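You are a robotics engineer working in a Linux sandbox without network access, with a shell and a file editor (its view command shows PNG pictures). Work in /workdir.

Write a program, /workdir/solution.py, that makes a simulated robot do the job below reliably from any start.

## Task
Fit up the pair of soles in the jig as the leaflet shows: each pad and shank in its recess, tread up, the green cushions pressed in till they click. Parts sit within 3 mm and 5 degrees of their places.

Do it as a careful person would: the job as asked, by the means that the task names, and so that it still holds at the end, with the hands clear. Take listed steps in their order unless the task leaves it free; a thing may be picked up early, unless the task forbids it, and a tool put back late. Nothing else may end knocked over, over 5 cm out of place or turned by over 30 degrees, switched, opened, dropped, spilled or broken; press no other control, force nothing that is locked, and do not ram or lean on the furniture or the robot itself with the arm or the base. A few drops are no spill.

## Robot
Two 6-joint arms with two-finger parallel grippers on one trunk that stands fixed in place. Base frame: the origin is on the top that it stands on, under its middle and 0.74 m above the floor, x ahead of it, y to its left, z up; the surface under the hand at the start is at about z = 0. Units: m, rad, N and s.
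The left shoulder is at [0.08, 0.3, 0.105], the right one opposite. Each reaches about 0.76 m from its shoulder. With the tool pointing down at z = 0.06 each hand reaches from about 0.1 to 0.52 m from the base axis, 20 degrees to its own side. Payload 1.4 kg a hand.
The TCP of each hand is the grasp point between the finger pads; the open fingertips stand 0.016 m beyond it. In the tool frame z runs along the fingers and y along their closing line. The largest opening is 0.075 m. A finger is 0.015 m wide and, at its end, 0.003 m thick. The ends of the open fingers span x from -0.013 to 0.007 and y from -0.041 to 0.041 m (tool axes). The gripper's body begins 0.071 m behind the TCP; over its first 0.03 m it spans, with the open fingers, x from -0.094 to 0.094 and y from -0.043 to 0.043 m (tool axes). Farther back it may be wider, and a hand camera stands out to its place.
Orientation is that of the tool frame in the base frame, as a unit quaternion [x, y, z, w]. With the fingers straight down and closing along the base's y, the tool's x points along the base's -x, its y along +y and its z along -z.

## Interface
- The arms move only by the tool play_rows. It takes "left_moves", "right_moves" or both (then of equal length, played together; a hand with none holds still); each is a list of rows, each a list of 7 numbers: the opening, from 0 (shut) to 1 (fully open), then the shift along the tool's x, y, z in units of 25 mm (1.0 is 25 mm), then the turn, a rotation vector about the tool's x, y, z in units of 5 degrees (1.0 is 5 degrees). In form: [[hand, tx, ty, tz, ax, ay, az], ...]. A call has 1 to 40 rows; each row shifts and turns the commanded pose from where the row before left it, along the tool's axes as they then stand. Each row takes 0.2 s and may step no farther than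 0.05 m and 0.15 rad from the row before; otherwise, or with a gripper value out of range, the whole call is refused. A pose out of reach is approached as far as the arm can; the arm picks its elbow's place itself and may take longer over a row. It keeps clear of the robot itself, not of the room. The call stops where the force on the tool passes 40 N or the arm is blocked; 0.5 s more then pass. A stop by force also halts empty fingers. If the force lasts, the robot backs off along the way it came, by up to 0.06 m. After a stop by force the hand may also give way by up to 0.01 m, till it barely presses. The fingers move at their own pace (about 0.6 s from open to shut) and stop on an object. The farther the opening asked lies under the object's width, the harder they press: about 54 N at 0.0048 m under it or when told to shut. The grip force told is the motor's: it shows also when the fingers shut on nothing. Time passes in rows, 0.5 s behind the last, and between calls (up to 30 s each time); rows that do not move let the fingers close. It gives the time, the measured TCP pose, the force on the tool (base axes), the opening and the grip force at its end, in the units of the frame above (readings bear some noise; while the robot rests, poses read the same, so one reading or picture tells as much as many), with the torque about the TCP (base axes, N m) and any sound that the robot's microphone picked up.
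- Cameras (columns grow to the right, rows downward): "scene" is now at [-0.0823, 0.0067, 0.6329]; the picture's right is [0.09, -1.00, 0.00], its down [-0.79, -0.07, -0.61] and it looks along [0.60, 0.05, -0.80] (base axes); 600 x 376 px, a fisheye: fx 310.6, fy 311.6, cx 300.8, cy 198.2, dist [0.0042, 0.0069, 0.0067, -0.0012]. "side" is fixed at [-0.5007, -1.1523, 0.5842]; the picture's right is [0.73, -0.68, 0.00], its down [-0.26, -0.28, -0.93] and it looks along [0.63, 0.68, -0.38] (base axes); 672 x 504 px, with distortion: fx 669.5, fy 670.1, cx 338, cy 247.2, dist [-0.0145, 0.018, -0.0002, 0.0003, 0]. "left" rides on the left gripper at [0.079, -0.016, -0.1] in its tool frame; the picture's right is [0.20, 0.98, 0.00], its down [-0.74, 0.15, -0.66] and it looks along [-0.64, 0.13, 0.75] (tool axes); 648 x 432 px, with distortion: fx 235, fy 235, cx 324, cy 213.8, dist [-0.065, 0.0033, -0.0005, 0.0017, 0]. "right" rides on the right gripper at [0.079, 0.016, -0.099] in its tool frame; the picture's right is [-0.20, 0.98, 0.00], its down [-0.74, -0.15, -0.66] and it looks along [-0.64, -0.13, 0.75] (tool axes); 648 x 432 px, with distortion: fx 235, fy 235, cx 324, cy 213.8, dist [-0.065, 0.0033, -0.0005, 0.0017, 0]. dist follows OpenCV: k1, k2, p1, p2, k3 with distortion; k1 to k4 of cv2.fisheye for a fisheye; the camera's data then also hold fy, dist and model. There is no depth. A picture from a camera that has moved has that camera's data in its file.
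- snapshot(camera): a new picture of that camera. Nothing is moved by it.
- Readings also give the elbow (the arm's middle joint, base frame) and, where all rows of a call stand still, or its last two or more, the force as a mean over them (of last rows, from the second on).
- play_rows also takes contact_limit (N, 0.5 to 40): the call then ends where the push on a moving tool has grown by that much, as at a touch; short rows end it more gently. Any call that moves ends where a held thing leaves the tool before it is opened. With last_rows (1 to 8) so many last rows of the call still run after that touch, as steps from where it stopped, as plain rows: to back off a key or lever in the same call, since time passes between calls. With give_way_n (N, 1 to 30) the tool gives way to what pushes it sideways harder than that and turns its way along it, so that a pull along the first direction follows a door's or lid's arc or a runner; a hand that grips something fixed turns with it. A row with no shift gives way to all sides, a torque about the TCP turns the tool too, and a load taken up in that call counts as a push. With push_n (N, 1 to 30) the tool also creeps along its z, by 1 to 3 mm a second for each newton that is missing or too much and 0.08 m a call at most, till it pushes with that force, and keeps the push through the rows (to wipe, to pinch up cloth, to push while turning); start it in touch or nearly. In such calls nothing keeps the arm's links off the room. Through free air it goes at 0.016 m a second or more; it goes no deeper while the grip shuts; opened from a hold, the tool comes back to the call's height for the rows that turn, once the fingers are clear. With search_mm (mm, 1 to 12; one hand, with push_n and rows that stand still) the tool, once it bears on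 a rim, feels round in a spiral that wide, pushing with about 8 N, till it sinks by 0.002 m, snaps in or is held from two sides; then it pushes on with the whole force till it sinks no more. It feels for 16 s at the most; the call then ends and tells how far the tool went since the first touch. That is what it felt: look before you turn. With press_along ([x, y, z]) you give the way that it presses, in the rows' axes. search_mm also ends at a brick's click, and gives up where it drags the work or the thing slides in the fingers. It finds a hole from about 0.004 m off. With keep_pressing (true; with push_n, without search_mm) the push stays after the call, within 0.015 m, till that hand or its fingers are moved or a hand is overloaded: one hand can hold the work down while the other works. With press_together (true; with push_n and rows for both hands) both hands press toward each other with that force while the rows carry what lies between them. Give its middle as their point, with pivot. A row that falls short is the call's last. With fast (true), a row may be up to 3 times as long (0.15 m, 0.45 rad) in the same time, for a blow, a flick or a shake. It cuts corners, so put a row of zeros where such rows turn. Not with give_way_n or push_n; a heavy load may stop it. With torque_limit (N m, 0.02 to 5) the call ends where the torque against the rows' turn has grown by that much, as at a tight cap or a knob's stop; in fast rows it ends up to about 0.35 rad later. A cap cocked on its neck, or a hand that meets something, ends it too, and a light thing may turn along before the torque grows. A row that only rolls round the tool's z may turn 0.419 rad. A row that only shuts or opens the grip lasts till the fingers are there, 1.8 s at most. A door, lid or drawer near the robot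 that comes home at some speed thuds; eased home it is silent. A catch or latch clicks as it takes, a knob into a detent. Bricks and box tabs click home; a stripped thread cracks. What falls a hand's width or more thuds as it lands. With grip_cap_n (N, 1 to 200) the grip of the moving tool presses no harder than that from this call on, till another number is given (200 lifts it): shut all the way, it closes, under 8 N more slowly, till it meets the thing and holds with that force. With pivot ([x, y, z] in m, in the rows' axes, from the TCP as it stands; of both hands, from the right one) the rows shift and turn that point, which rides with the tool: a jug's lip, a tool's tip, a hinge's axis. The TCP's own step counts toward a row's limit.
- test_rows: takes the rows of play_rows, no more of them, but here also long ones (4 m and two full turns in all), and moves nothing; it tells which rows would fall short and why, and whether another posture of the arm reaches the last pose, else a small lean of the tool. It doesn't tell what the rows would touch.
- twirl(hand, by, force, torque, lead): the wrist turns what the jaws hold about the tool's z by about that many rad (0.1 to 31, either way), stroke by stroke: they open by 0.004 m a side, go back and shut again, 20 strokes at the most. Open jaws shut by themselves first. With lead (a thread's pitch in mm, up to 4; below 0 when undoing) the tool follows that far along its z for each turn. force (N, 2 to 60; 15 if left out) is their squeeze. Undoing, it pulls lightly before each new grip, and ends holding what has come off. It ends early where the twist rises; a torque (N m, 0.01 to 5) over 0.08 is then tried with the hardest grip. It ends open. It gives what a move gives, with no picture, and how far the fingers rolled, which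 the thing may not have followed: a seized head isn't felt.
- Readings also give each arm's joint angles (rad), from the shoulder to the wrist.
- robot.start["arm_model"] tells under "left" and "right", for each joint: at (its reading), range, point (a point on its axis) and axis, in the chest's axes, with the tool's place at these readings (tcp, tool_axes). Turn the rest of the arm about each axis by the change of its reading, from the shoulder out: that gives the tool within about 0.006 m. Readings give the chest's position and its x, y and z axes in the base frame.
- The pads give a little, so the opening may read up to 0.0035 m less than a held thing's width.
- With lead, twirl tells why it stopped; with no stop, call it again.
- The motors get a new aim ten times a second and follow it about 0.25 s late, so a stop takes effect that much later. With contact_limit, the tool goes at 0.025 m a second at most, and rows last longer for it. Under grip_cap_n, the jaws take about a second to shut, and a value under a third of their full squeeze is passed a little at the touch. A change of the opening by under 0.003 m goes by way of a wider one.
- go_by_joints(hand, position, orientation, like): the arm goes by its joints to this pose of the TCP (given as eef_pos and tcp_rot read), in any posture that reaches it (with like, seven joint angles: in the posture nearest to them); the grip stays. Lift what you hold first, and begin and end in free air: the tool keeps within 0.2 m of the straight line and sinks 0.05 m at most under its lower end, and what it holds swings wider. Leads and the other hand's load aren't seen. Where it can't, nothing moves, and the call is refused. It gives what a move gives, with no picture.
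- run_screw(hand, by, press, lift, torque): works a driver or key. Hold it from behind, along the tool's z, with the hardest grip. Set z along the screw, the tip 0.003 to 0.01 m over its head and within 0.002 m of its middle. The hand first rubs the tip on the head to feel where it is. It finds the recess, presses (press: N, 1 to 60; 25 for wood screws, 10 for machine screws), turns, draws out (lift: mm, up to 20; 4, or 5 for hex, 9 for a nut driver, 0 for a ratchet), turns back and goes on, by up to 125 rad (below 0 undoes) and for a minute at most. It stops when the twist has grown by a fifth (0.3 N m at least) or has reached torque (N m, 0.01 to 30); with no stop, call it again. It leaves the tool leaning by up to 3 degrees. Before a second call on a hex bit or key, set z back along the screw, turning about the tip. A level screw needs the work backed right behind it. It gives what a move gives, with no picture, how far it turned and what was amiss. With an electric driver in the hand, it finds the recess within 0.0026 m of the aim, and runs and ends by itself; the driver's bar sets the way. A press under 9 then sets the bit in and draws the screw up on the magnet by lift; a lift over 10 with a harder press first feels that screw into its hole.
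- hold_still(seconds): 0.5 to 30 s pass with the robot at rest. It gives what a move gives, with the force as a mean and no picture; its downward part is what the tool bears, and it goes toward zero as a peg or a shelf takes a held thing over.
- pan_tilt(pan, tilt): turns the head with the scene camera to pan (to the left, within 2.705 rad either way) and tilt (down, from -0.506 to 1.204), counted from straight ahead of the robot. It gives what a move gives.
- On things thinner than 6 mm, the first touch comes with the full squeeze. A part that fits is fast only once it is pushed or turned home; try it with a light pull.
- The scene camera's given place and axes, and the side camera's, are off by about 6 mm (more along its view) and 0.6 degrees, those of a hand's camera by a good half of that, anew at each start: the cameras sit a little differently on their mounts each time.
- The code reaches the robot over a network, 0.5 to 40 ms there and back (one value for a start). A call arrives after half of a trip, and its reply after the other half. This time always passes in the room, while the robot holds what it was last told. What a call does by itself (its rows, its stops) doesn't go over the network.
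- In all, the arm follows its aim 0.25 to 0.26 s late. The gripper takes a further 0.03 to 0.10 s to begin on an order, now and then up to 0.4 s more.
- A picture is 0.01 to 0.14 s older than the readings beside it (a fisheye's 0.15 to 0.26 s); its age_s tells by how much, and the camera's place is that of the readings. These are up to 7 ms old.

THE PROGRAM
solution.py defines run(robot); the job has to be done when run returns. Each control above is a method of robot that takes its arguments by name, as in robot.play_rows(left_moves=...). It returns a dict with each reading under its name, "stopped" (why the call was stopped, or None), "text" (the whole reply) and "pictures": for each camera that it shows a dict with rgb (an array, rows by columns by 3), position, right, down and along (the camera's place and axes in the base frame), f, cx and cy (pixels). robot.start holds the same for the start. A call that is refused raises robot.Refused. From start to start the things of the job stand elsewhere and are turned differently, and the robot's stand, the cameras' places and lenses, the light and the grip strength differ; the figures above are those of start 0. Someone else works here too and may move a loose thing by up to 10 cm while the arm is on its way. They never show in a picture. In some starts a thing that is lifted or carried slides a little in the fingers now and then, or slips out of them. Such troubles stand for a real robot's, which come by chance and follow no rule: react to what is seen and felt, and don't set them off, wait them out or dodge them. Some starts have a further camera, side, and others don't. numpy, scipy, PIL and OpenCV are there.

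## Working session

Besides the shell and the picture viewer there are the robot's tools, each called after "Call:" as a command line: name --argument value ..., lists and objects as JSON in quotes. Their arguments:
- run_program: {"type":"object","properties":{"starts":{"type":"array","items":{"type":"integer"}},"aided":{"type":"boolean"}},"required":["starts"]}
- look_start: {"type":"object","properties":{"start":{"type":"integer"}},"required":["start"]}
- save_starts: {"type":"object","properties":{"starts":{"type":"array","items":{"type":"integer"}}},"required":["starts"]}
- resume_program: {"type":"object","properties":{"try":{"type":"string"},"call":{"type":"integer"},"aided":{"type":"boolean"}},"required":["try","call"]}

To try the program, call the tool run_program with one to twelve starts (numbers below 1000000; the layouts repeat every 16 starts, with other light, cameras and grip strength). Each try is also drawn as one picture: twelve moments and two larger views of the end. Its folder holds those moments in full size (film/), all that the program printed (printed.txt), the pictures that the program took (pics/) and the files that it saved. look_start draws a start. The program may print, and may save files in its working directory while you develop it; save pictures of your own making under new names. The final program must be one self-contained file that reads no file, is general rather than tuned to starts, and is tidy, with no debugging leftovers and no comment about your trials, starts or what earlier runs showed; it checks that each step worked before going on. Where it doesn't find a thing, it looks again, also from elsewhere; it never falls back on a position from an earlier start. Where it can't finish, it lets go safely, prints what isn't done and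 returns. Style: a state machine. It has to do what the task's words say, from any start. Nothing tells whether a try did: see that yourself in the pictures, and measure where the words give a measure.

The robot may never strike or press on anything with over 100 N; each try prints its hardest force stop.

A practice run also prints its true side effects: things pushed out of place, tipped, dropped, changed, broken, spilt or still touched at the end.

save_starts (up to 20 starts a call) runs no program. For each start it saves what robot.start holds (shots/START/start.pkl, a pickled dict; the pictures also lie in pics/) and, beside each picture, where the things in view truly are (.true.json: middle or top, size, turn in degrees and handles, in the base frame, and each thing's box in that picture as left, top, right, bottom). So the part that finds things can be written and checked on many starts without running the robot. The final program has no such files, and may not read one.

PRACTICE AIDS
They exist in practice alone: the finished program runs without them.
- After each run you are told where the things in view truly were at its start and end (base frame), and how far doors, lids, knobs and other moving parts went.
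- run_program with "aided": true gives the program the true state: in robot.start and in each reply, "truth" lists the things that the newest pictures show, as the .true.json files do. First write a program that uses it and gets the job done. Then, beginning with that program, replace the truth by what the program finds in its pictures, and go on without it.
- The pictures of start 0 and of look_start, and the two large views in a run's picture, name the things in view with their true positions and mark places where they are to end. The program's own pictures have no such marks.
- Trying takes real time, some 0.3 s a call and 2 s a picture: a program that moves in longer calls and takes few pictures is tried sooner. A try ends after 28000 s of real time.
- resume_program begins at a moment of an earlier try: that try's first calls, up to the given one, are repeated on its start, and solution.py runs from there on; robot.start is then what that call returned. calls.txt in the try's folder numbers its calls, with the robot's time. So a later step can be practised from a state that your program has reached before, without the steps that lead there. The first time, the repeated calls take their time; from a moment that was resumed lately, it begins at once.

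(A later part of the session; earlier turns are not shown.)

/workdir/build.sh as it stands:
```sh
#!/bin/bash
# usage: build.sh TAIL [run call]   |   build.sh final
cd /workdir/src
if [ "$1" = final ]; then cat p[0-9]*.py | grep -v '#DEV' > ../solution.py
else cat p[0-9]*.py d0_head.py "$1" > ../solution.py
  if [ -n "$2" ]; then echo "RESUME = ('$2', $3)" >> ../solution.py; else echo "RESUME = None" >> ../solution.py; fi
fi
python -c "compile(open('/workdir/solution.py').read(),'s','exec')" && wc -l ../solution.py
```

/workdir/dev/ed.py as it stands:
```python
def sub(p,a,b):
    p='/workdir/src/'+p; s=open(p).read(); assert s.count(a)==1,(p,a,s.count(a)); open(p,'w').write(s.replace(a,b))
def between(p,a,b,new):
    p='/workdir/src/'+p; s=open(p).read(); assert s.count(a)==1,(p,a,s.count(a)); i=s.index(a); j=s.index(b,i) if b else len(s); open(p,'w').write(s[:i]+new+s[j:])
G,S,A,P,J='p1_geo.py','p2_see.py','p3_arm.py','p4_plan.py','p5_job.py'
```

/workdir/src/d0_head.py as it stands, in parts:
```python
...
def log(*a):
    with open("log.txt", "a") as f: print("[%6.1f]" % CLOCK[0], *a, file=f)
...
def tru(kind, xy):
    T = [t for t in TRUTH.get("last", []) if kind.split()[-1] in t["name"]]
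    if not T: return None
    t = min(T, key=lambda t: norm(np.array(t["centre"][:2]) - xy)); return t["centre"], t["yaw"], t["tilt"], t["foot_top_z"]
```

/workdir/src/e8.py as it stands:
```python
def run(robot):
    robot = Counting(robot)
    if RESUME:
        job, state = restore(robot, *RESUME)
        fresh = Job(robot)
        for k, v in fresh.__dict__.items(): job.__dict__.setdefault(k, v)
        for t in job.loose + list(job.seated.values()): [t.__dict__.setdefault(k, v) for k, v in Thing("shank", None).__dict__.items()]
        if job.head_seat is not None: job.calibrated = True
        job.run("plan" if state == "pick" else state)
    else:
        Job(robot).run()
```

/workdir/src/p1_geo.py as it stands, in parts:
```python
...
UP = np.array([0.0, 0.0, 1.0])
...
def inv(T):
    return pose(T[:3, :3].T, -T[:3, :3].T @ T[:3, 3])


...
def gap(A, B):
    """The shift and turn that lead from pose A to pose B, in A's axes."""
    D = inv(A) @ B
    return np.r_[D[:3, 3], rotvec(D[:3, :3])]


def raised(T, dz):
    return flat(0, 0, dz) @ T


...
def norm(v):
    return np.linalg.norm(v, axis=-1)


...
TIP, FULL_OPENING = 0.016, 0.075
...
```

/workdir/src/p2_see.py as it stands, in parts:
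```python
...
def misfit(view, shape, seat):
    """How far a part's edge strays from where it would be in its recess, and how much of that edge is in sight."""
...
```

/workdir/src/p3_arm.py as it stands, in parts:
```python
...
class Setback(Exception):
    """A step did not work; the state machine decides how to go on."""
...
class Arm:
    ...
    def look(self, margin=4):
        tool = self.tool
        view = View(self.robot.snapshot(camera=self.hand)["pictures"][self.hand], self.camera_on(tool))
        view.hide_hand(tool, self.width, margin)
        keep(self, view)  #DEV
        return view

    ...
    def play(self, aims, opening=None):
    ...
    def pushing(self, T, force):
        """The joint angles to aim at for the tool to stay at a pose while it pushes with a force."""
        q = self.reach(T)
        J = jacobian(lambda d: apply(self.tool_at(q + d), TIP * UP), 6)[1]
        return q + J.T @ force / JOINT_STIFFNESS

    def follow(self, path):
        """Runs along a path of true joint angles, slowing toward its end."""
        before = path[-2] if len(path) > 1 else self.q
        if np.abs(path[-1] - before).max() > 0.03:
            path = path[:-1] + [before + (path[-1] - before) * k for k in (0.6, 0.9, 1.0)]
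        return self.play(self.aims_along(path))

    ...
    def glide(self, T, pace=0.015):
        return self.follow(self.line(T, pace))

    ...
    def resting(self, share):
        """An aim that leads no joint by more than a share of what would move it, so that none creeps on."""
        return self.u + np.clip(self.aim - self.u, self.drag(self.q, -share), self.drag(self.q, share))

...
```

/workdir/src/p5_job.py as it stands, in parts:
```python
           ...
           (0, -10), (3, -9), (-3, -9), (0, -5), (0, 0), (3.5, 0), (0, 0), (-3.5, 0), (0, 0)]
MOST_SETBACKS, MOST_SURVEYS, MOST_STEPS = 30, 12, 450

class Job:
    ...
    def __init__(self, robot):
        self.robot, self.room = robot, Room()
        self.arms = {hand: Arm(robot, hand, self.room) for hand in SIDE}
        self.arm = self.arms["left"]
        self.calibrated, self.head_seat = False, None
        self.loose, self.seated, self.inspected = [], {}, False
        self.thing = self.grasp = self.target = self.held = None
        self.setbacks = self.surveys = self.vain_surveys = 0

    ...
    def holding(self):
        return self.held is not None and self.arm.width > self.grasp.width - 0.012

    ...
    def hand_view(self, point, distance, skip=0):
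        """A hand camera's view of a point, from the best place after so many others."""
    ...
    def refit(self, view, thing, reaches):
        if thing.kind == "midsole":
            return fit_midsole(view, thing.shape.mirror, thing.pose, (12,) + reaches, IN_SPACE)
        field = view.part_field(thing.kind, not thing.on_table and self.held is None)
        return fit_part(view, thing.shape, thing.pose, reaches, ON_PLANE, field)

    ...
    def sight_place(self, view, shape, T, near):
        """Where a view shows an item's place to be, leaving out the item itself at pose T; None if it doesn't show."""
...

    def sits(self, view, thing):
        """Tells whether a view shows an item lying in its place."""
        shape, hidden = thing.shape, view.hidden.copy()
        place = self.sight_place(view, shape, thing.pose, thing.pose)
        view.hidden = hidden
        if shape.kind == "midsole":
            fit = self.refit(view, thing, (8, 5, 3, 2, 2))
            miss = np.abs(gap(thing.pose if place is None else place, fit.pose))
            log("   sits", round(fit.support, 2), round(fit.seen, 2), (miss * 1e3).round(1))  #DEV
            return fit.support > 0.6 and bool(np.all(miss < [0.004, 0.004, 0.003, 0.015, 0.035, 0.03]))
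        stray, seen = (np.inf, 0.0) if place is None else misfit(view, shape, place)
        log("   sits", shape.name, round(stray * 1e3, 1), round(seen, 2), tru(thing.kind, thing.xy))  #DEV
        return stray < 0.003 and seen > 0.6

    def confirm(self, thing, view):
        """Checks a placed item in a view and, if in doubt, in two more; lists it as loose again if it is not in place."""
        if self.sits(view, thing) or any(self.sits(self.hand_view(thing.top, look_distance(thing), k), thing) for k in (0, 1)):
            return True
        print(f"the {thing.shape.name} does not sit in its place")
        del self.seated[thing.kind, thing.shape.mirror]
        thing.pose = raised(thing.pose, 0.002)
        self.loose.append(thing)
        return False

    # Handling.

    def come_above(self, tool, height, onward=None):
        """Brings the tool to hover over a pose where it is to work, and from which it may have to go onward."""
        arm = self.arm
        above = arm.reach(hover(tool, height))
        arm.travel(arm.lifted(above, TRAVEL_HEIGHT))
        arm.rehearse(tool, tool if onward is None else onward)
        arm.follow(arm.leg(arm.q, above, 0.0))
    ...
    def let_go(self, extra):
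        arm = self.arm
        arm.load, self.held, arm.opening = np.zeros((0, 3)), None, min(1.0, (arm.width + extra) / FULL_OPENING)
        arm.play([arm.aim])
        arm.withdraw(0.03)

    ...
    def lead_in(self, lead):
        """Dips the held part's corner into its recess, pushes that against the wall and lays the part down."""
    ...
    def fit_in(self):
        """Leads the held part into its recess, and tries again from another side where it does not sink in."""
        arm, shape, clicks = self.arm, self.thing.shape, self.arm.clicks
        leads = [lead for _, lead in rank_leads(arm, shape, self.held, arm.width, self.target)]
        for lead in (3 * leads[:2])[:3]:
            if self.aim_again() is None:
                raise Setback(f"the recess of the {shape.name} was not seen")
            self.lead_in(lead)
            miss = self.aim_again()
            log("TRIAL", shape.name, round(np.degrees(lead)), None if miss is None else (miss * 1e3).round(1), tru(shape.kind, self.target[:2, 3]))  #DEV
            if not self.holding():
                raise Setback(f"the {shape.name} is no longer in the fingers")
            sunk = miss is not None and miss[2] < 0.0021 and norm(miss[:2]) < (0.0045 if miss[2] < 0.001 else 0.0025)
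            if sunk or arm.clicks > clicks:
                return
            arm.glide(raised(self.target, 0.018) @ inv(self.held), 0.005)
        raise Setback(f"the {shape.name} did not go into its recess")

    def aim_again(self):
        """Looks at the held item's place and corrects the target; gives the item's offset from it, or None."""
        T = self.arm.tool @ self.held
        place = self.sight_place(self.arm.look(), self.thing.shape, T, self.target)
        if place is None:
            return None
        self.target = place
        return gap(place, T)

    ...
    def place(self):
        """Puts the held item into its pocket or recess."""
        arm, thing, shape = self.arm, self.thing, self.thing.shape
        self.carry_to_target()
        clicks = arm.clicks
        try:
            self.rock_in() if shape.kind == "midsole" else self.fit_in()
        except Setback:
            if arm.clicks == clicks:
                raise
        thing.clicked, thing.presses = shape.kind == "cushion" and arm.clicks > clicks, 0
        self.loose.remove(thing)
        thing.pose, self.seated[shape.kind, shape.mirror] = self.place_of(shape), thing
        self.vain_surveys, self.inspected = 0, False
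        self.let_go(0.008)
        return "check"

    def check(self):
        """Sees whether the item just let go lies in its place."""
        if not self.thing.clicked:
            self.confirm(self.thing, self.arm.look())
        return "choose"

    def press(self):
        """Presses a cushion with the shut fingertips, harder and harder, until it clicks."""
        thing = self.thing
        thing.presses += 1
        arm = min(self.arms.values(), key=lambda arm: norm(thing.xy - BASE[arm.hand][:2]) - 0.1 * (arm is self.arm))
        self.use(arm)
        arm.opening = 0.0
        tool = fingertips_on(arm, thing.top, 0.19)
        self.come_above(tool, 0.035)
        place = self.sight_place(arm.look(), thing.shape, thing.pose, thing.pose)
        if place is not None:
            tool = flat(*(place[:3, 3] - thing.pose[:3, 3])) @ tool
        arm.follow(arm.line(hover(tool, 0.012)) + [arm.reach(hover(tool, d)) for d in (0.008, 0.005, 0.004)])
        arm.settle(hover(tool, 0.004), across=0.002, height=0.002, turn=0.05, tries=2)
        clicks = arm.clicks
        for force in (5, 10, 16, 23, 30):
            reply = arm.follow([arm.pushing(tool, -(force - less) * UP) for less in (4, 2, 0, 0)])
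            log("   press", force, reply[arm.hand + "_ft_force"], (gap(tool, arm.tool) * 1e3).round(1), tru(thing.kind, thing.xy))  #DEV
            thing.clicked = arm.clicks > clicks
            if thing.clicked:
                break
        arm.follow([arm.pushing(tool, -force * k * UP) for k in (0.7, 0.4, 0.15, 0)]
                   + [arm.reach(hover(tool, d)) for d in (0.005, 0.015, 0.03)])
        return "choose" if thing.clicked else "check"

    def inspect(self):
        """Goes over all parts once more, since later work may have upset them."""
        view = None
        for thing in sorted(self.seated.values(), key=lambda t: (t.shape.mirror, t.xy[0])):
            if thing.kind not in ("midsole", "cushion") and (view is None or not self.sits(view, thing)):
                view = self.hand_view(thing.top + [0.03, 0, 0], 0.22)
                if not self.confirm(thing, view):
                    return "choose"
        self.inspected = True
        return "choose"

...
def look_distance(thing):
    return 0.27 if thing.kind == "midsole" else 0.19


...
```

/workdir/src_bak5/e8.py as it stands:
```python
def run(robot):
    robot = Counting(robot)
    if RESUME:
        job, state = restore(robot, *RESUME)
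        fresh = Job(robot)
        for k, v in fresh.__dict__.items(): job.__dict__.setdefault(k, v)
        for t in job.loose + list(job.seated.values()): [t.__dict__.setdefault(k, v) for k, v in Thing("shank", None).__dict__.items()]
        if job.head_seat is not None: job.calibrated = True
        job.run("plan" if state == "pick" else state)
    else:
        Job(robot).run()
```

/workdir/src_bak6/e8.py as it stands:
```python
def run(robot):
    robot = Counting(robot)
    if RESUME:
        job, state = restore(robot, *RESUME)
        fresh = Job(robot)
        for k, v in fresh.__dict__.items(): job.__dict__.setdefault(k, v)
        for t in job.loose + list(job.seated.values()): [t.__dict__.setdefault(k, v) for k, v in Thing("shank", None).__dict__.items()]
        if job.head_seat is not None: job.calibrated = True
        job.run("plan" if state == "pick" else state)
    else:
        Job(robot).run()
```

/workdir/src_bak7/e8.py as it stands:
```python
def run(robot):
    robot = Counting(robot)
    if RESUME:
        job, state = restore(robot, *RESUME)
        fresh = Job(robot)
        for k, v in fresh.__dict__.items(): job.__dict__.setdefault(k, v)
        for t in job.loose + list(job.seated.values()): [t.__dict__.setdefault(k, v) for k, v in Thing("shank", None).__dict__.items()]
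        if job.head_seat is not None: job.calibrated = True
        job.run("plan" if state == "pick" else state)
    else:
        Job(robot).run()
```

```bash
cd /workdir/dev; python - <<'E'
from ed import *
between(J,'    def sits(self, view, thing):','    # Handling.','''    def stray(self, view, thing):
        """How far a view shows an item's edge to be from where it belongs; infinite where it doesn't show it in place."""
        shape, hidden = thing.shape, view.hidden.copy()
        place = self.sight_place(view, shape, thing.pose, thing.pose)
        view.hidden = hidden
        if shape.kind == "midsole":
            fit = self.refit(view, thing, (8, 5, 3, 2, 2))
            miss = np.abs(gap(thing.pose if place is None else place, fit.pose))
            log("   sits", round(fit.support, 2), round(fit.seen, 2), (miss * 1e3).round(1))  #DEV
            return 0.0 if fit.support > 0.6 and np.all(miss < [0.004, 0.004, 0.003, 0.015, 0.035, 0.03]) else np.inf
        stray, seen = (np.inf, 0.0) if place is None else misfit(view, shape, place)
        log("   sits", shape.name, round(stray * 1e3, 1), round(seen, 2), tru(thing.kind, thing.xy))  #DEV
        return stray if seen > 0.6 else np.inf

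    def remedy(self, thing, view):
        """Checks a placed item in a view and, if in doubt, in two more; gives the state that puts it right, or None."""
        stray = self.stray(view, thing)
        if SNUG < stray < 0.005 and not thing.presses:
            self.thing = thing
            return "press"
        more = (self.stray(self.hand_view(thing.top, look_distance(thing), k), thing) for k in (0, 1))
        if stray < TOLERANCE or any(stray < TOLERANCE for stray in more):
            return None
        print(f"the {thing.shape.name} does not sit in its place")
        del self.seated[thing.kind, thing.shape.mirror]
        thing.pose = raised(thing.pose, 0.002)
        self.loose.append(thing)
        return "choose"

''')
sub(J,'''MOST_SETBACKS, MOST_SURVEYS''','''SNUG, TOLERANCE = 0.0022, 0.003
MOST_SETBACKS, MOST_SURVEYS''')
sub(J,'''        if not self.thing.clicked:
            self.confirm(self.thing, self.arm.look())
        return "choose"
''','''        if self.thing.clicked:
            return "choose"
        return self.remedy(self.thing, self.arm.look()) or "choose"
''')
sub(J,'''        """Presses a cushion with the shut fingertips, harder and harder, until it clicks."""''',
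'''        """Presses a part down with the shut fingertips; a cushion harder and harder, until it clicks."""''')
sub(J,'''        for force in (5, 10, 16, 23, 30):
''','''        for force in (5, 10, 16, 23, 30) if thing.kind == "cushion" else (5, 10):
''')
sub(J,'''            thing.clicked = arm.clicks > clicks
            if thing.clicked:''','''            thing.clicked = thing.kind == "cushion" and arm.clicks > clicks
            if thing.clicked:''')
sub(J,'''            if thing.kind not in ("midsole", "cushion") and (view is None or not self.sits(view, thing)):
                view = self.hand_view(thing.top + [0.03, 0, 0], 0.22)
                if not self.confirm(thing, view):
                    return "choose"
''','''            if thing.kind not in ("midsole", "cushion") and (view is None or self.stray(view, thing) > SNUG):
                view = self.hand_view(thing.top + [0.03, 0, 0], 0.22)
                remedy = self.remedy(thing, view)
                if remedy is not None:
                    return remedy
''')
sub(J,'''        arm = self.arm
        arm.load, self.held, arm.opening = np.zeros((0, 3)), None, min(1.0, (arm.width + extra) / FULL_OPENING)
''','''        """Takes the strain off the arm, so that the opened fingers stay clear of the item, and draws them away."""
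        arm = self.arm
        arm.play([arm.resting(0.4)])
        arm.load, self.held, arm.opening = np.zeros((0, 3)), None, min(1.0, (arm.width + extra) / FULL_OPENING)
''')
sub(J,'self.let_go(0.008)','self.let_go(0.009)')
between(J,'''            self.lead_in(lead)
''','''    def aim_again(self):''','''            self.lead_in(lead)
            log("LEAD", round(np.degrees(lead)))  #DEV
            if self.has_sunk() or arm.clicks > clicks:
                return
            arm.follow([arm.pushing(self.target @ inv(self.held), -force * UP) for force in (5, 8, 11, 11, 7, 3)])
            if self.has_sunk() or arm.clicks > clicks:
                return
            arm.glide(raised(self.target, 0.018) @ inv(self.held), 0.005)
        raise Setback(f"the {shape.name} did not go into its recess")

    def has_sunk(self):
        """Tells whether the held part is down in its recess."""
        miss = self.aim_again()
        log("TRIAL", self.thing.shape.name, None if miss is None else (miss * 1e3).round(1), tru(self.thing.kind, self.target[:2, 3]))  #DEV
        if not self.holding():
            raise Setback(f"the {self.thing.kind} is no longer in the fingers")
        return miss is not None and miss[2] < 0.0021 and norm(miss[:2]) < (0.0045 if miss[2] < 0.001 else 0.0025)

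''')
E
grep -n "sits\|confirm" ../src/p*.py | cut -c1-120; cat ../src/p2_see.py
```

```text
../src/p3_arm.py:514:        """Visits the viewpoints that tell most, until the arm is known well enough."""
../src/p5_job.py:231:            log("   sits", round(fit.support, 2), round(fit.seen, 2), (miss * 1e3).round(1))  #DEV
../src/p5_job.py:234:        log("   sits", shape.name, round(stray * 1e3, 1), round(seen, 2), tru(thing.kind, thing.xy)
../src/p5_job.py:509:        """Grips the item, lifts it and sees how it sits in the fingers."""
../src/p5_job.py:530:        """Notes how the item sits in the fingers; tells whether that could be seen."""
# ---------------------------------------------------------------------------------------------------- pictures
# Colours as log(R/G), log(B/G) and a range of log brightness, in a picture balanced on the table's green.

PALETTE = {"table": (-0.38, -0.25, -0.9, 0.6), "black": (0, 0, -9, -0.75), "grey": (0, 0, -0.65, 0.1),
           "white": (0, 0, 0.25, 9), "yellow": (0.2, -0.62, -0.3, 9), "blue": (-0.2, 1.0, -9, 9),
           "orange": (0.62, -1.1, -9, 9), "red": (1.2, -0.2, -9, 9), "lime": (-0.65, -1.0, -9, 9)}
TABLE_RGB = 125 * np.exp([-0.38, 0, -0.25])
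DARK = ("black", "grey")


def lookalikes(kind):
    """The colours that a kind of part may show; in strong light orange pales to yellow."""
    return DARK if COLOUR[kind] in DARK else ("orange", "yellow") if COLOUR[kind] == "orange" else (COLOUR[kind],)


def own_colours(kind):
    """The colours that tell a kind of part from a sole and its recesses."""
    return DARK if COLOUR[kind] in DARK else (COLOUR[kind],)


def sample(image, uv):
    return map_coordinates(image, [uv[..., 1], uv[..., 0]], order=1, mode="nearest")


class View:
    """A picture, the place of its camera, and a mask of the pixels that show something in the way."""

    def __init__(self, picture, place=None):
        self.lens = picture
        if place is None:
            axes = np.column_stack([picture["right"], picture["down"], picture["along"]])
            place = pose(Rotation.from_matrix(axes).as_matrix(), picture["position"])
        self.place = place
        rgb = cv2.GaussianBlur(np.asarray(picture["rgb"], np.float32), (0, 0), 0.6) + 4
        chroma = np.log(rgb[..., [0, 2]] / rgb[..., 1:2])
        green = (np.abs(chroma - PALETTE["table"][:2]).max(-1) < 0.15) & (rgb[..., 1] > 55)
        self.rgb = rgb * np.float32(TABLE_RGB / np.median(rgb[green], 0)) if green.mean() > 0.02 else rgb
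        self.red, self.blue = (np.log(self.rgb[..., k] / self.rgb[..., 1]) for k in (0, 2))
        self.bright = np.log(self.rgb[..., 1] / TABLE_RGB[1])
        self.hidden = np.zeros(self.bright.shape, np.uint8)
        self.distances = {}

    def pixels(self, X):
        """Where points in the camera's frame show in the picture."""
        z = np.maximum(X[..., 2], 1e-4)
        x, y, k = X[..., 0] / z, X[..., 1] / z, self.lens["dist"]
        r2 = x * x + y * y
        if self.lens["model"] == "fisheye":
            r = np.sqrt(r2) + 1e-12
            t = np.arctan(r)
            scale = t * np.polyval([k[3], k[2], k[1], k[0], 1], t * t) / r
            x, y = x * scale, y * scale
        else:
            r2 = np.minimum(r2, 6.0)
            scale = 1 + r2 * (k[0] + r2 * (k[1] + r2 * k[4]))
            x, y = (x * scale + 2 * k[2] * x * y + k[3] * (r2 + 2 * x * x),
                    y * scale + 2 * k[3] * x * y + k[2] * (r2 + 2 * y * y))
        uv = np.stack([self.lens["f"] * x + self.lens["cx"], self.lens["fy"] * y + self.lens["cy"]], -1) - 0.5
        return np.where(X[..., 2:] > 0.01, np.clip(uv, -3000, 3000), -3000.0)

    def project(self, X):
        return self.pixels(apply(inv(self.place), X))

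    def shows(self, uv):
        rows, columns = self.hidden.shape
        u, v = np.clip(uv[..., 0], 0, columns - 1), np.clip(uv[..., 1], 0, rows - 1)
        inside = (u > 3) & (u < columns - 4) & (v > 3) & (v < rows - 4)
        return inside & (self.hidden[np.int32(v + 0.5), np.int32(u + 0.5)] == 0)

    def hide(self, X, margin):
        """Masks the convex hull of points in the room, with a margin in pixels."""
        X = apply(inv(self.place), X.reshape(-1, 3))
        X = X[X[:, 2] > 0.012]
        if len(X) > 2:
            hull = cv2.convexHull(np.int32(self.pixels(X) + 0.5))
            cv2.fillConvexPoly(self.hidden, hull, 1)
            cv2.polylines(self.hidden, [hull], True, 1, int(2 * margin))

    def hide_hand(self, tool, width, margin):
        for side in (-1, 1):
            corners = apply(tool, finger_corners(width, side))
            for k in range(len(corners) - 1):
                self.hide(corners[k:k + 2], margin)
        for y in np.arange(-0.07, 0.06, 0.02):
            body = itertools.product((-0.03, 0.014), (y, y + 0.02), (-0.061, -0.15))
            self.hide(apply(tool, np.array(list(body))), margin + 3)

    def colour_distance(self, names):
        for name in set(names) - set(self.distances):
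            red, blue, low, high = PALETTE[name]
            if name == "table":
                near = np.float32((np.hypot(self.red - red, self.blue - blue) < 0.25) & (self.bright > -0.5))
                weight = cv2.blur(near, (41, 41)) + 0.02
                red, blue = ((cv2.blur(near * plane, (41, 41)) + 0.02 * usual) / weight
                             for plane, usual in ((self.red, red), (self.blue, blue)))
            shade = 0.6 * (self.bright - np.clip(self.bright, low, high))
            self.distances[name] = np.sqrt((self.red - red) ** 2 + (self.blue - blue) ** 2 + shade ** 2)
        return np.min([self.distances[name] for name in names], 0)

    def likeness(self, names, rivals=None):
        """For each pixel, from -1 to 1: how much nearer its colour is to the named ones than to their rivals."""
        own = self.colour_distance(names)
        other = self.colour_distance([name for name in rivals or PALETTE if name not in names])
        return np.float32((other - own) / (other + own + 1e-6))

    def part_field(self, kind, on_sole=False):
        """A picture that falls at the edge of a kind of part, toward what it lies on: the table or a sole."""
        if COLOUR[kind] in DARK:
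            red, green, blue = np.moveaxis(self.rgb, -1, 0)
            if on_sole:
                darkness = -4 * np.log(cv2.morphologyEx(red + 20, cv2.MORPH_CLOSE, np.ones((7, 7))))
                bluish = cv2.GaussianBlur(np.clip(self.blue - self.red, -0.1, 0.3), (0, 0), 0.8)
                return darkness + 12 * bluish * (kind == "shank")
            greenness = cv2.GaussianBlur(green - (red + blue) / 2, (0, 0), 0.7)
            around = cv2.blur(cv2.dilate(cv2.blur(greenness, (3, 3)), np.ones((9, 9))), (7, 7))
            return np.clip(1 - 2 * greenness / np.maximum(around, 10), -1, 1)
        if on_sole:
            return cv2.GaussianBlur(sharpened(self.likeness(lookalikes(kind))), (0, 0), 0.6)
        table = np.array(PALETTE["table"][:2])
        way = PALETTE[COLOUR[kind]][:2] - table
        share = np.float32((np.dstack([self.red, self.blue]) - table) @ way / (way @ way))
        core = cv2.erode(np.float32(share > 0.45), np.ones((3, 3)))
        full = (cv2.blur(core * np.minimum(share, 1.1), (25, 25)) + 0.01) / (cv2.blur(core, (25, 25)) + 0.01)
        return cv2.GaussianBlur(sharpened(2 * share / full - 1), (0, 0), 0.6)

    def from_above(self, field, grid):
        """A field of this picture on a grid of points in the room; 0 where the picture does not show them."""
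        uv = self.project(grid)
        values = cv2.remap(field, np.float32(uv[..., 0]), np.float32(uv[..., 1]), cv2.INTER_LINEAR)
        return np.where(self.shows(uv), values, 0).astype(np.float32)

    def edges(self, field, M, reach, X, N):
        """The steepest fall of a field along the normals N of points X, on a thing at M in the camera's frame."""
        uv = self.pixels(apply(M, X))
        tangent = self.pixels(apply(M, X + 1e-4 * np.cross(UP, N))) - uv
        normal = tangent[:, ::-1] * [1, -1] / (norm(tangent)[:, None] + 1e-12)
        normal *= np.sign(np.sum(normal * (self.pixels(apply(M, X + 1e-4 * N)) - uv), 1))[:, None]
        offsets = np.arange(-reach - 1.5, reach + 1.51, 0.5)
        profile = sample(field, uv[:, None] + offsets[None, :, None] * normal[:, None])
        fall = profile[:, :-4] - profile[:, 4:]
        k, i = np.argmax(fall[:, 1:-1], 1) + 1, np.arange(len(X))
        before, peak, after = fall[i, k - 1], fall[i, k], fall[i, k + 1]
        shift = offsets[k + 2] + 0.25 * (before - after) / np.minimum(before - 2 * peak + after, -1e-6)
        is_peak = (peak >= before) & (peak >= after)
        found = uv + np.where(is_peak, shift, 0)[:, None] * normal
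        return found, normal, np.where(is_peak, peak, 0), self.shows(uv) & self.shows(found)


class Fit:
    """The pose of a thing whose edges were matched in a view, moving it only in the ways that `freedom` allows."""

    def __init__(self, view, field, T, edges, reaches, freedom, contrast):
        freedom = np.asarray(freedom, float)
        free = np.eye(6)[freedom > 0]
        M, moved = inv(view.place) @ T, np.zeros(len(free))
        self.support, self.seen, self.information = 0.0, 0.0, np.zeros((6, 6))
        for reach in reaches:
            X, N = edges(inv(M)[:3, 3]) if callable(edges) else edges
            found, normal, strength, shown = view.edges(field, M, reach, X, N)
            used = shown & (strength > contrast)
            self.seen = shown.mean()
            if used.sum() < 12:
                self.support = 0.0
                break
            X, found, normal = X[used], found[used], normal[used]
            for _ in range(2):
                miss, J = jacobian(lambda v: np.sum((view.pixels(apply(M @ step(v @ free), X)) - found) * normal, 1),
                                   len(free))
                weight = 1 / (1 + (miss / max(0.5, reach / 4)) ** 2)
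                H, prior = J.T @ (J * weight[:, None]), np.diag(freedom[freedom > 0] ** -2.0)
                change = -np.linalg.solve(H + prior, J.T @ (weight * miss) + prior @ moved)
                M, moved = M @ step(change @ free), moved + change
            self.support = np.sum(1 / (1 + (miss + J @ change) ** 2)) / shown.sum()
            self.information = free.T @ H @ free
        self.pose = view.place @ M


ON_PLANE = (0.05, 0.05, 0, 0, 0, 1.0)
IN_SPACE = (0.02, 0.02, 0.02, 0.1, 0.1, 0.1)


class Grid:
    """Evenly spaced points over a rectangle of the table; rows run along x and columns along y."""

    def __init__(self, low, high, spacing):
        self.low, self.spacing = np.array(low, float), spacing
        self.xy = np.stack(np.meshgrid(*(np.arange(a, b, spacing) for a, b in zip(low, high)), indexing="ij"), -1)

    def at(self, z):
        return np.dstack([self.xy, np.full(self.xy.shape[:2], z)])

    def stencil(self, layers, radius, yaw):
        """A template of filled outlines, each with its value, turned by yaw; its weights sum to 1."""
        half = int(radius / self.spacing) + 1
        image = np.zeros((2 * half + 1,) * 2, np.float32)
        for points, value in layers:
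            corners = (points @ rz(yaw)[:2, :2].T)[:, ::-1] / self.spacing + half
            cv2.fillPoly(image, [np.int32(corners * 16)], value, shift=4)
        return image / np.abs(image).sum()

    def match(self, fields, layers, radius, yaws):
        """The best score and pose of templates on fields seen from above."""
        best = (-1.0, None)
        for yaw in yaws:
            score = sum(cv2.filter2D(field, -1, self.stencil(layer, radius, yaw), borderType=cv2.BORDER_CONSTANT)
                        for field, layer in zip(fields, layers)) / len(fields)
            k = np.unravel_index(np.argmax(score), score.shape)
            if score[k] > best[0]:
                best = (float(score[k]), flat(*self.xy[k], 0, yaw))
        return best


def box(half, grow=0.0):
    return np.array([[-1, -1], [1, -1], [1, 1], [-1, 1]]) * (np.asarray(half) + grow)


def sharpened(field):
    return np.clip(3 * field, -1, 1)


def spot_jig(view, grid):
    plate = view.from_above(sharpened(view.likeness(DARK)), grid.at(JIG_TOP))
    shade = view.from_above(view.bright, grid.at(JIG_TOP))
    on_plate = np.float32(plate > 0)
    mean = cv2.blur(shade * on_plate, (21, 21)) / (cv2.blur(on_plate, (21, 21)) + 1e-3)
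    relief = np.clip(10 * (shade - mean), -1, 1) * on_plate
    pockets = [(SHAPES["midsole", m].recess + [m * POCKET_X, 0], -1) for m in (1, -1)]
    layers = [[(box(JIG_HALF, 0.025), -1), (box(JIG_HALF), 1)], [(box(JIG_HALF), 1)] + pockets]
    return grid.match([plate, relief], layers, 0.24, np.radians(np.arange(0, 360, 4)))


def spot_midsoles(view, z=0.0):
    """Matches of either midsole on the large patches of their recesses' yellow, as (score, shape, pose), best first."""
    pale, yellow = (sharpened(view.likeness(names)) for names in (["white", "yellow"], ["yellow"]))
    height = z + MIDSOLE_HEIGHT - 0.002

    def match(shape, middle, half, spacing, yaws):
        rim, grid = shape.outline, Grid(middle - half, middle + half, spacing)
        recesses = [(SHAPES[kind, shape.mirror].recess + SHAPES[kind, shape.mirror].seat[:2, 3], 1) for kind in PARTS]
        layers = [[(rim.grown(0.02), -1), (rim.grown(0.008), 0), (rim.points, 1)], [(rim.points, -1)] + recesses]
        return grid.match([view.from_above(field, grid.at(height)) for field in (pale, yellow)], layers, 0.16, yaws)

    table, spots = Grid((0, -0.95), (0.7, 0.85), 0.004), []
    mask = cv2.morphologyEx(np.uint8(view.from_above(yellow, table.at(height)) > 0), cv2.MORPH_OPEN, np.ones((3, 3)))
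    count, labels, stats, _ = cv2.connectedComponentsWithStats(cv2.dilate(mask, np.ones((7, 7))))
    for k, mirror in itertools.product(1 + np.argsort(-stats[1:, 4])[:4], (1, -1)):
        if stats[k, 4] * table.spacing ** 2 > 0.004:
            shape = SHAPES["midsole", mirror]
            _, T = match(shape, table.xy[labels == k].mean(0), 0.22, 0.006, np.radians(np.arange(0, 360, 6)))
            score, T = match(shape, T[:2, 3], 0.17, 0.003, heading(T) + np.radians(np.arange(-4, 5, 1)))
            spots.append((score, shape, raised(T, z)))
    return sorted(spots, key=lambda spot: -spot[0])


def patches(mask, grid):
    """The patches of a mask on a grid that have about the size of a part."""
    count, labels, stats, _ = cv2.connectedComponentsWithStats(cv2.morphologyEx(np.uint8(mask), cv2.MORPH_OPEN, np.ones((3, 3))))
    return [np.uint8(labels == k) for k in range(1, count)
            if 3e-4 < stats[k, 4] * grid.spacing ** 2 < 5e-3 and max(stats[k, 2:4]) * grid.spacing <= 0.11]


def spot_parts(view, grid, z=0.005):
    """Patches of a part's colour and size that lie on the table's green, as (kind, x and y) pairs."""
    points = grid.at(z)
    table = view.from_above(view.likeness(["table"]), points)
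    shade = view.from_above(view.bright, points)
    spots = []
    for kind in ("cushion", "toe pad", "inner pad", "outer pad", "shank"):
        for patch in patches(view.from_above(view.likeness(lookalikes(kind)), points) > 0, grid):
            near, far = (cv2.dilate(patch, np.ones((2 * int(d / grid.spacing) + 1,) * 2)) for d in (0.008, 0.02))
            ring = table[far > near]
            if np.sum(ring > 0) > 0.55 * np.sum(ring != 0) > 0.15 * len(ring):
                around = np.median(shade[(far > near) & (table > 0)])
                black = kind == "shank" and np.percentile(shade[patch > 0], 70) - around < -0.55
                spots.append(("heel pad" if black else kind, grid.xy[patch > 0].mean(0)))
    return spots


def spot_leaflet(view, jig):
    """The pose of the middle of the leaflet's front foot, with y leading away from the jig; None if not seen."""
    def border(half, grow):
        foot = [(k * half, -grow) for k in np.linspace(-0.97, 0.97, 20)]
        x, z = np.array(foot + [(k * (half + grow), h) for k in (-1, 1) for h in np.linspace(0.005, 0.06, 8)]).T
        return np.column_stack([x, LEAFLET_LEAN * z, z])

    shade, best = np.log(view.rgb.min(-1)), (0.35, None)
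    shifts = Grid((-0.2, JIG_HALF[1]), (0.2, JIG_HALF[1] + 0.11), 0.004).at(0.0).reshape(-1, 1, 3)
    for yaw, half in itertools.product(np.radians(np.arange(-12, 13)), LEAFLET_HALF * np.array([0.97, 1, 1.03])):
        paper, beside = (sample(shade, view.project(apply(jig, shifts + border(half, grow) @ rz(yaw).T)))
                         for grow in (-0.004, 0.004))
        score = np.clip(paper - beside, -1, 1).mean(1)
        if score.max() > best[0]:
            best = (score.max(), jig @ flat(*shifts[score.argmax(), 0], yaw))
    log("   leaflet", best[0])  #DEV
    return best[1]


def fit_midsole(view, mirror, T, reaches, freedom, recesses=PARTS):
    return Fit(view, view.rgb.min(-1), T, midsole_edges(mirror, recesses), reaches, freedom, 10)


def fit_part(view, shape, T, reaches, freedom, field=None):
    field = view.part_field(shape.kind) if field is None else field
    freedom = np.array(freedom) * [1, 1, 1, 1, 1, shape.kind != "cushion"]
    return Fit(view, field, T, shape.silhouette, reaches, freedom, 0.3)


def identify_part(view, kind, xy, z=0.0):
    """The best fitting shape and fit for a patch of a kind's colour, over all turns and all parts of that colour."""
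    field = view.part_field(kind, z > 0)
    shapes = [SHAPES[other, mirror] for other in PARTS if lookalikes(other) == lookalikes(kind)
              for mirror in ((1, -1) if other in HANDED else (1,))]
    yaws = [0.0] if kind == "cushion" else np.radians(np.arange(0, 360, 24))
    reach = max(3, int(0.006 * view.lens["f"] / norm(view.place[:3, 3] - [*xy, z])))
    fits = [(shape, fit_part(view, shape, flat(*xy, z, yaw), (reach, reach, 3), ON_PLANE, field))
            for shape in shapes for yaw in yaws]
    fits.sort(key=lambda pair: -pair[1].support * pair[1].seen)
    fits = [(shape, fit_part(view, shape, fit.pose, (3, 2), ON_PLANE, field)) for shape, fit in fits[:6]]
    return max(fits, key=lambda pair: pair[1].support * (1 + pair[1].seen))


def fills(view, shape, T):
    """Tells whether a part's colour shows within its outline, as it does not in an empty recess of the same shape."""
    uv = view.project(apply(T, at_height(0.6 * shape.outline.points, shape.height)))
    return np.mean(sample(view.likeness(own_colours(shape.kind)), uv) > 0) > 0.4


def misfit(view, shape, seat):
    """How far a part's edge strays from where it would be in its recess, and how much of that edge is in sight."""
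    M = inv(view.place) @ seat
    eye = inv(M)[:3, 3]
    X, N = shape.silhouette(eye, RECESS_DEPTH)
    uv = view.pixels(apply(M, X))
    reach = max(3, int(0.006 * view.lens["f"] / norm(eye)))
    found, normal, strength, shown = view.edges(view.part_field(shape.kind, True), M, reach, X, N)
    scale = np.maximum(np.sum((view.pixels(apply(M, X + 1e-3 * N)) - uv) * normal, 1) / 1e-3, 1)
    grooved = view.pixels(apply(M, shape.silhouette(eye, RECESS_DEPTH, shape.height - TREAD_DEPTH)[0]))
    stray = np.min([np.abs(np.sum((found - expected) * normal, 1)) for expected in (uv, grooved)], 0)
    stray = np.where(strength > 0.3, stray / scale, 0.006) * shown
    return median_filter(stray, 9, mode="wrap").max(), shown.mean()
```

```bash
cd /workdir; ./build.sh e8.py; python -m pyflakes solution.py 2>/dev/null | head
```

```text
2219 ../solution.py
```

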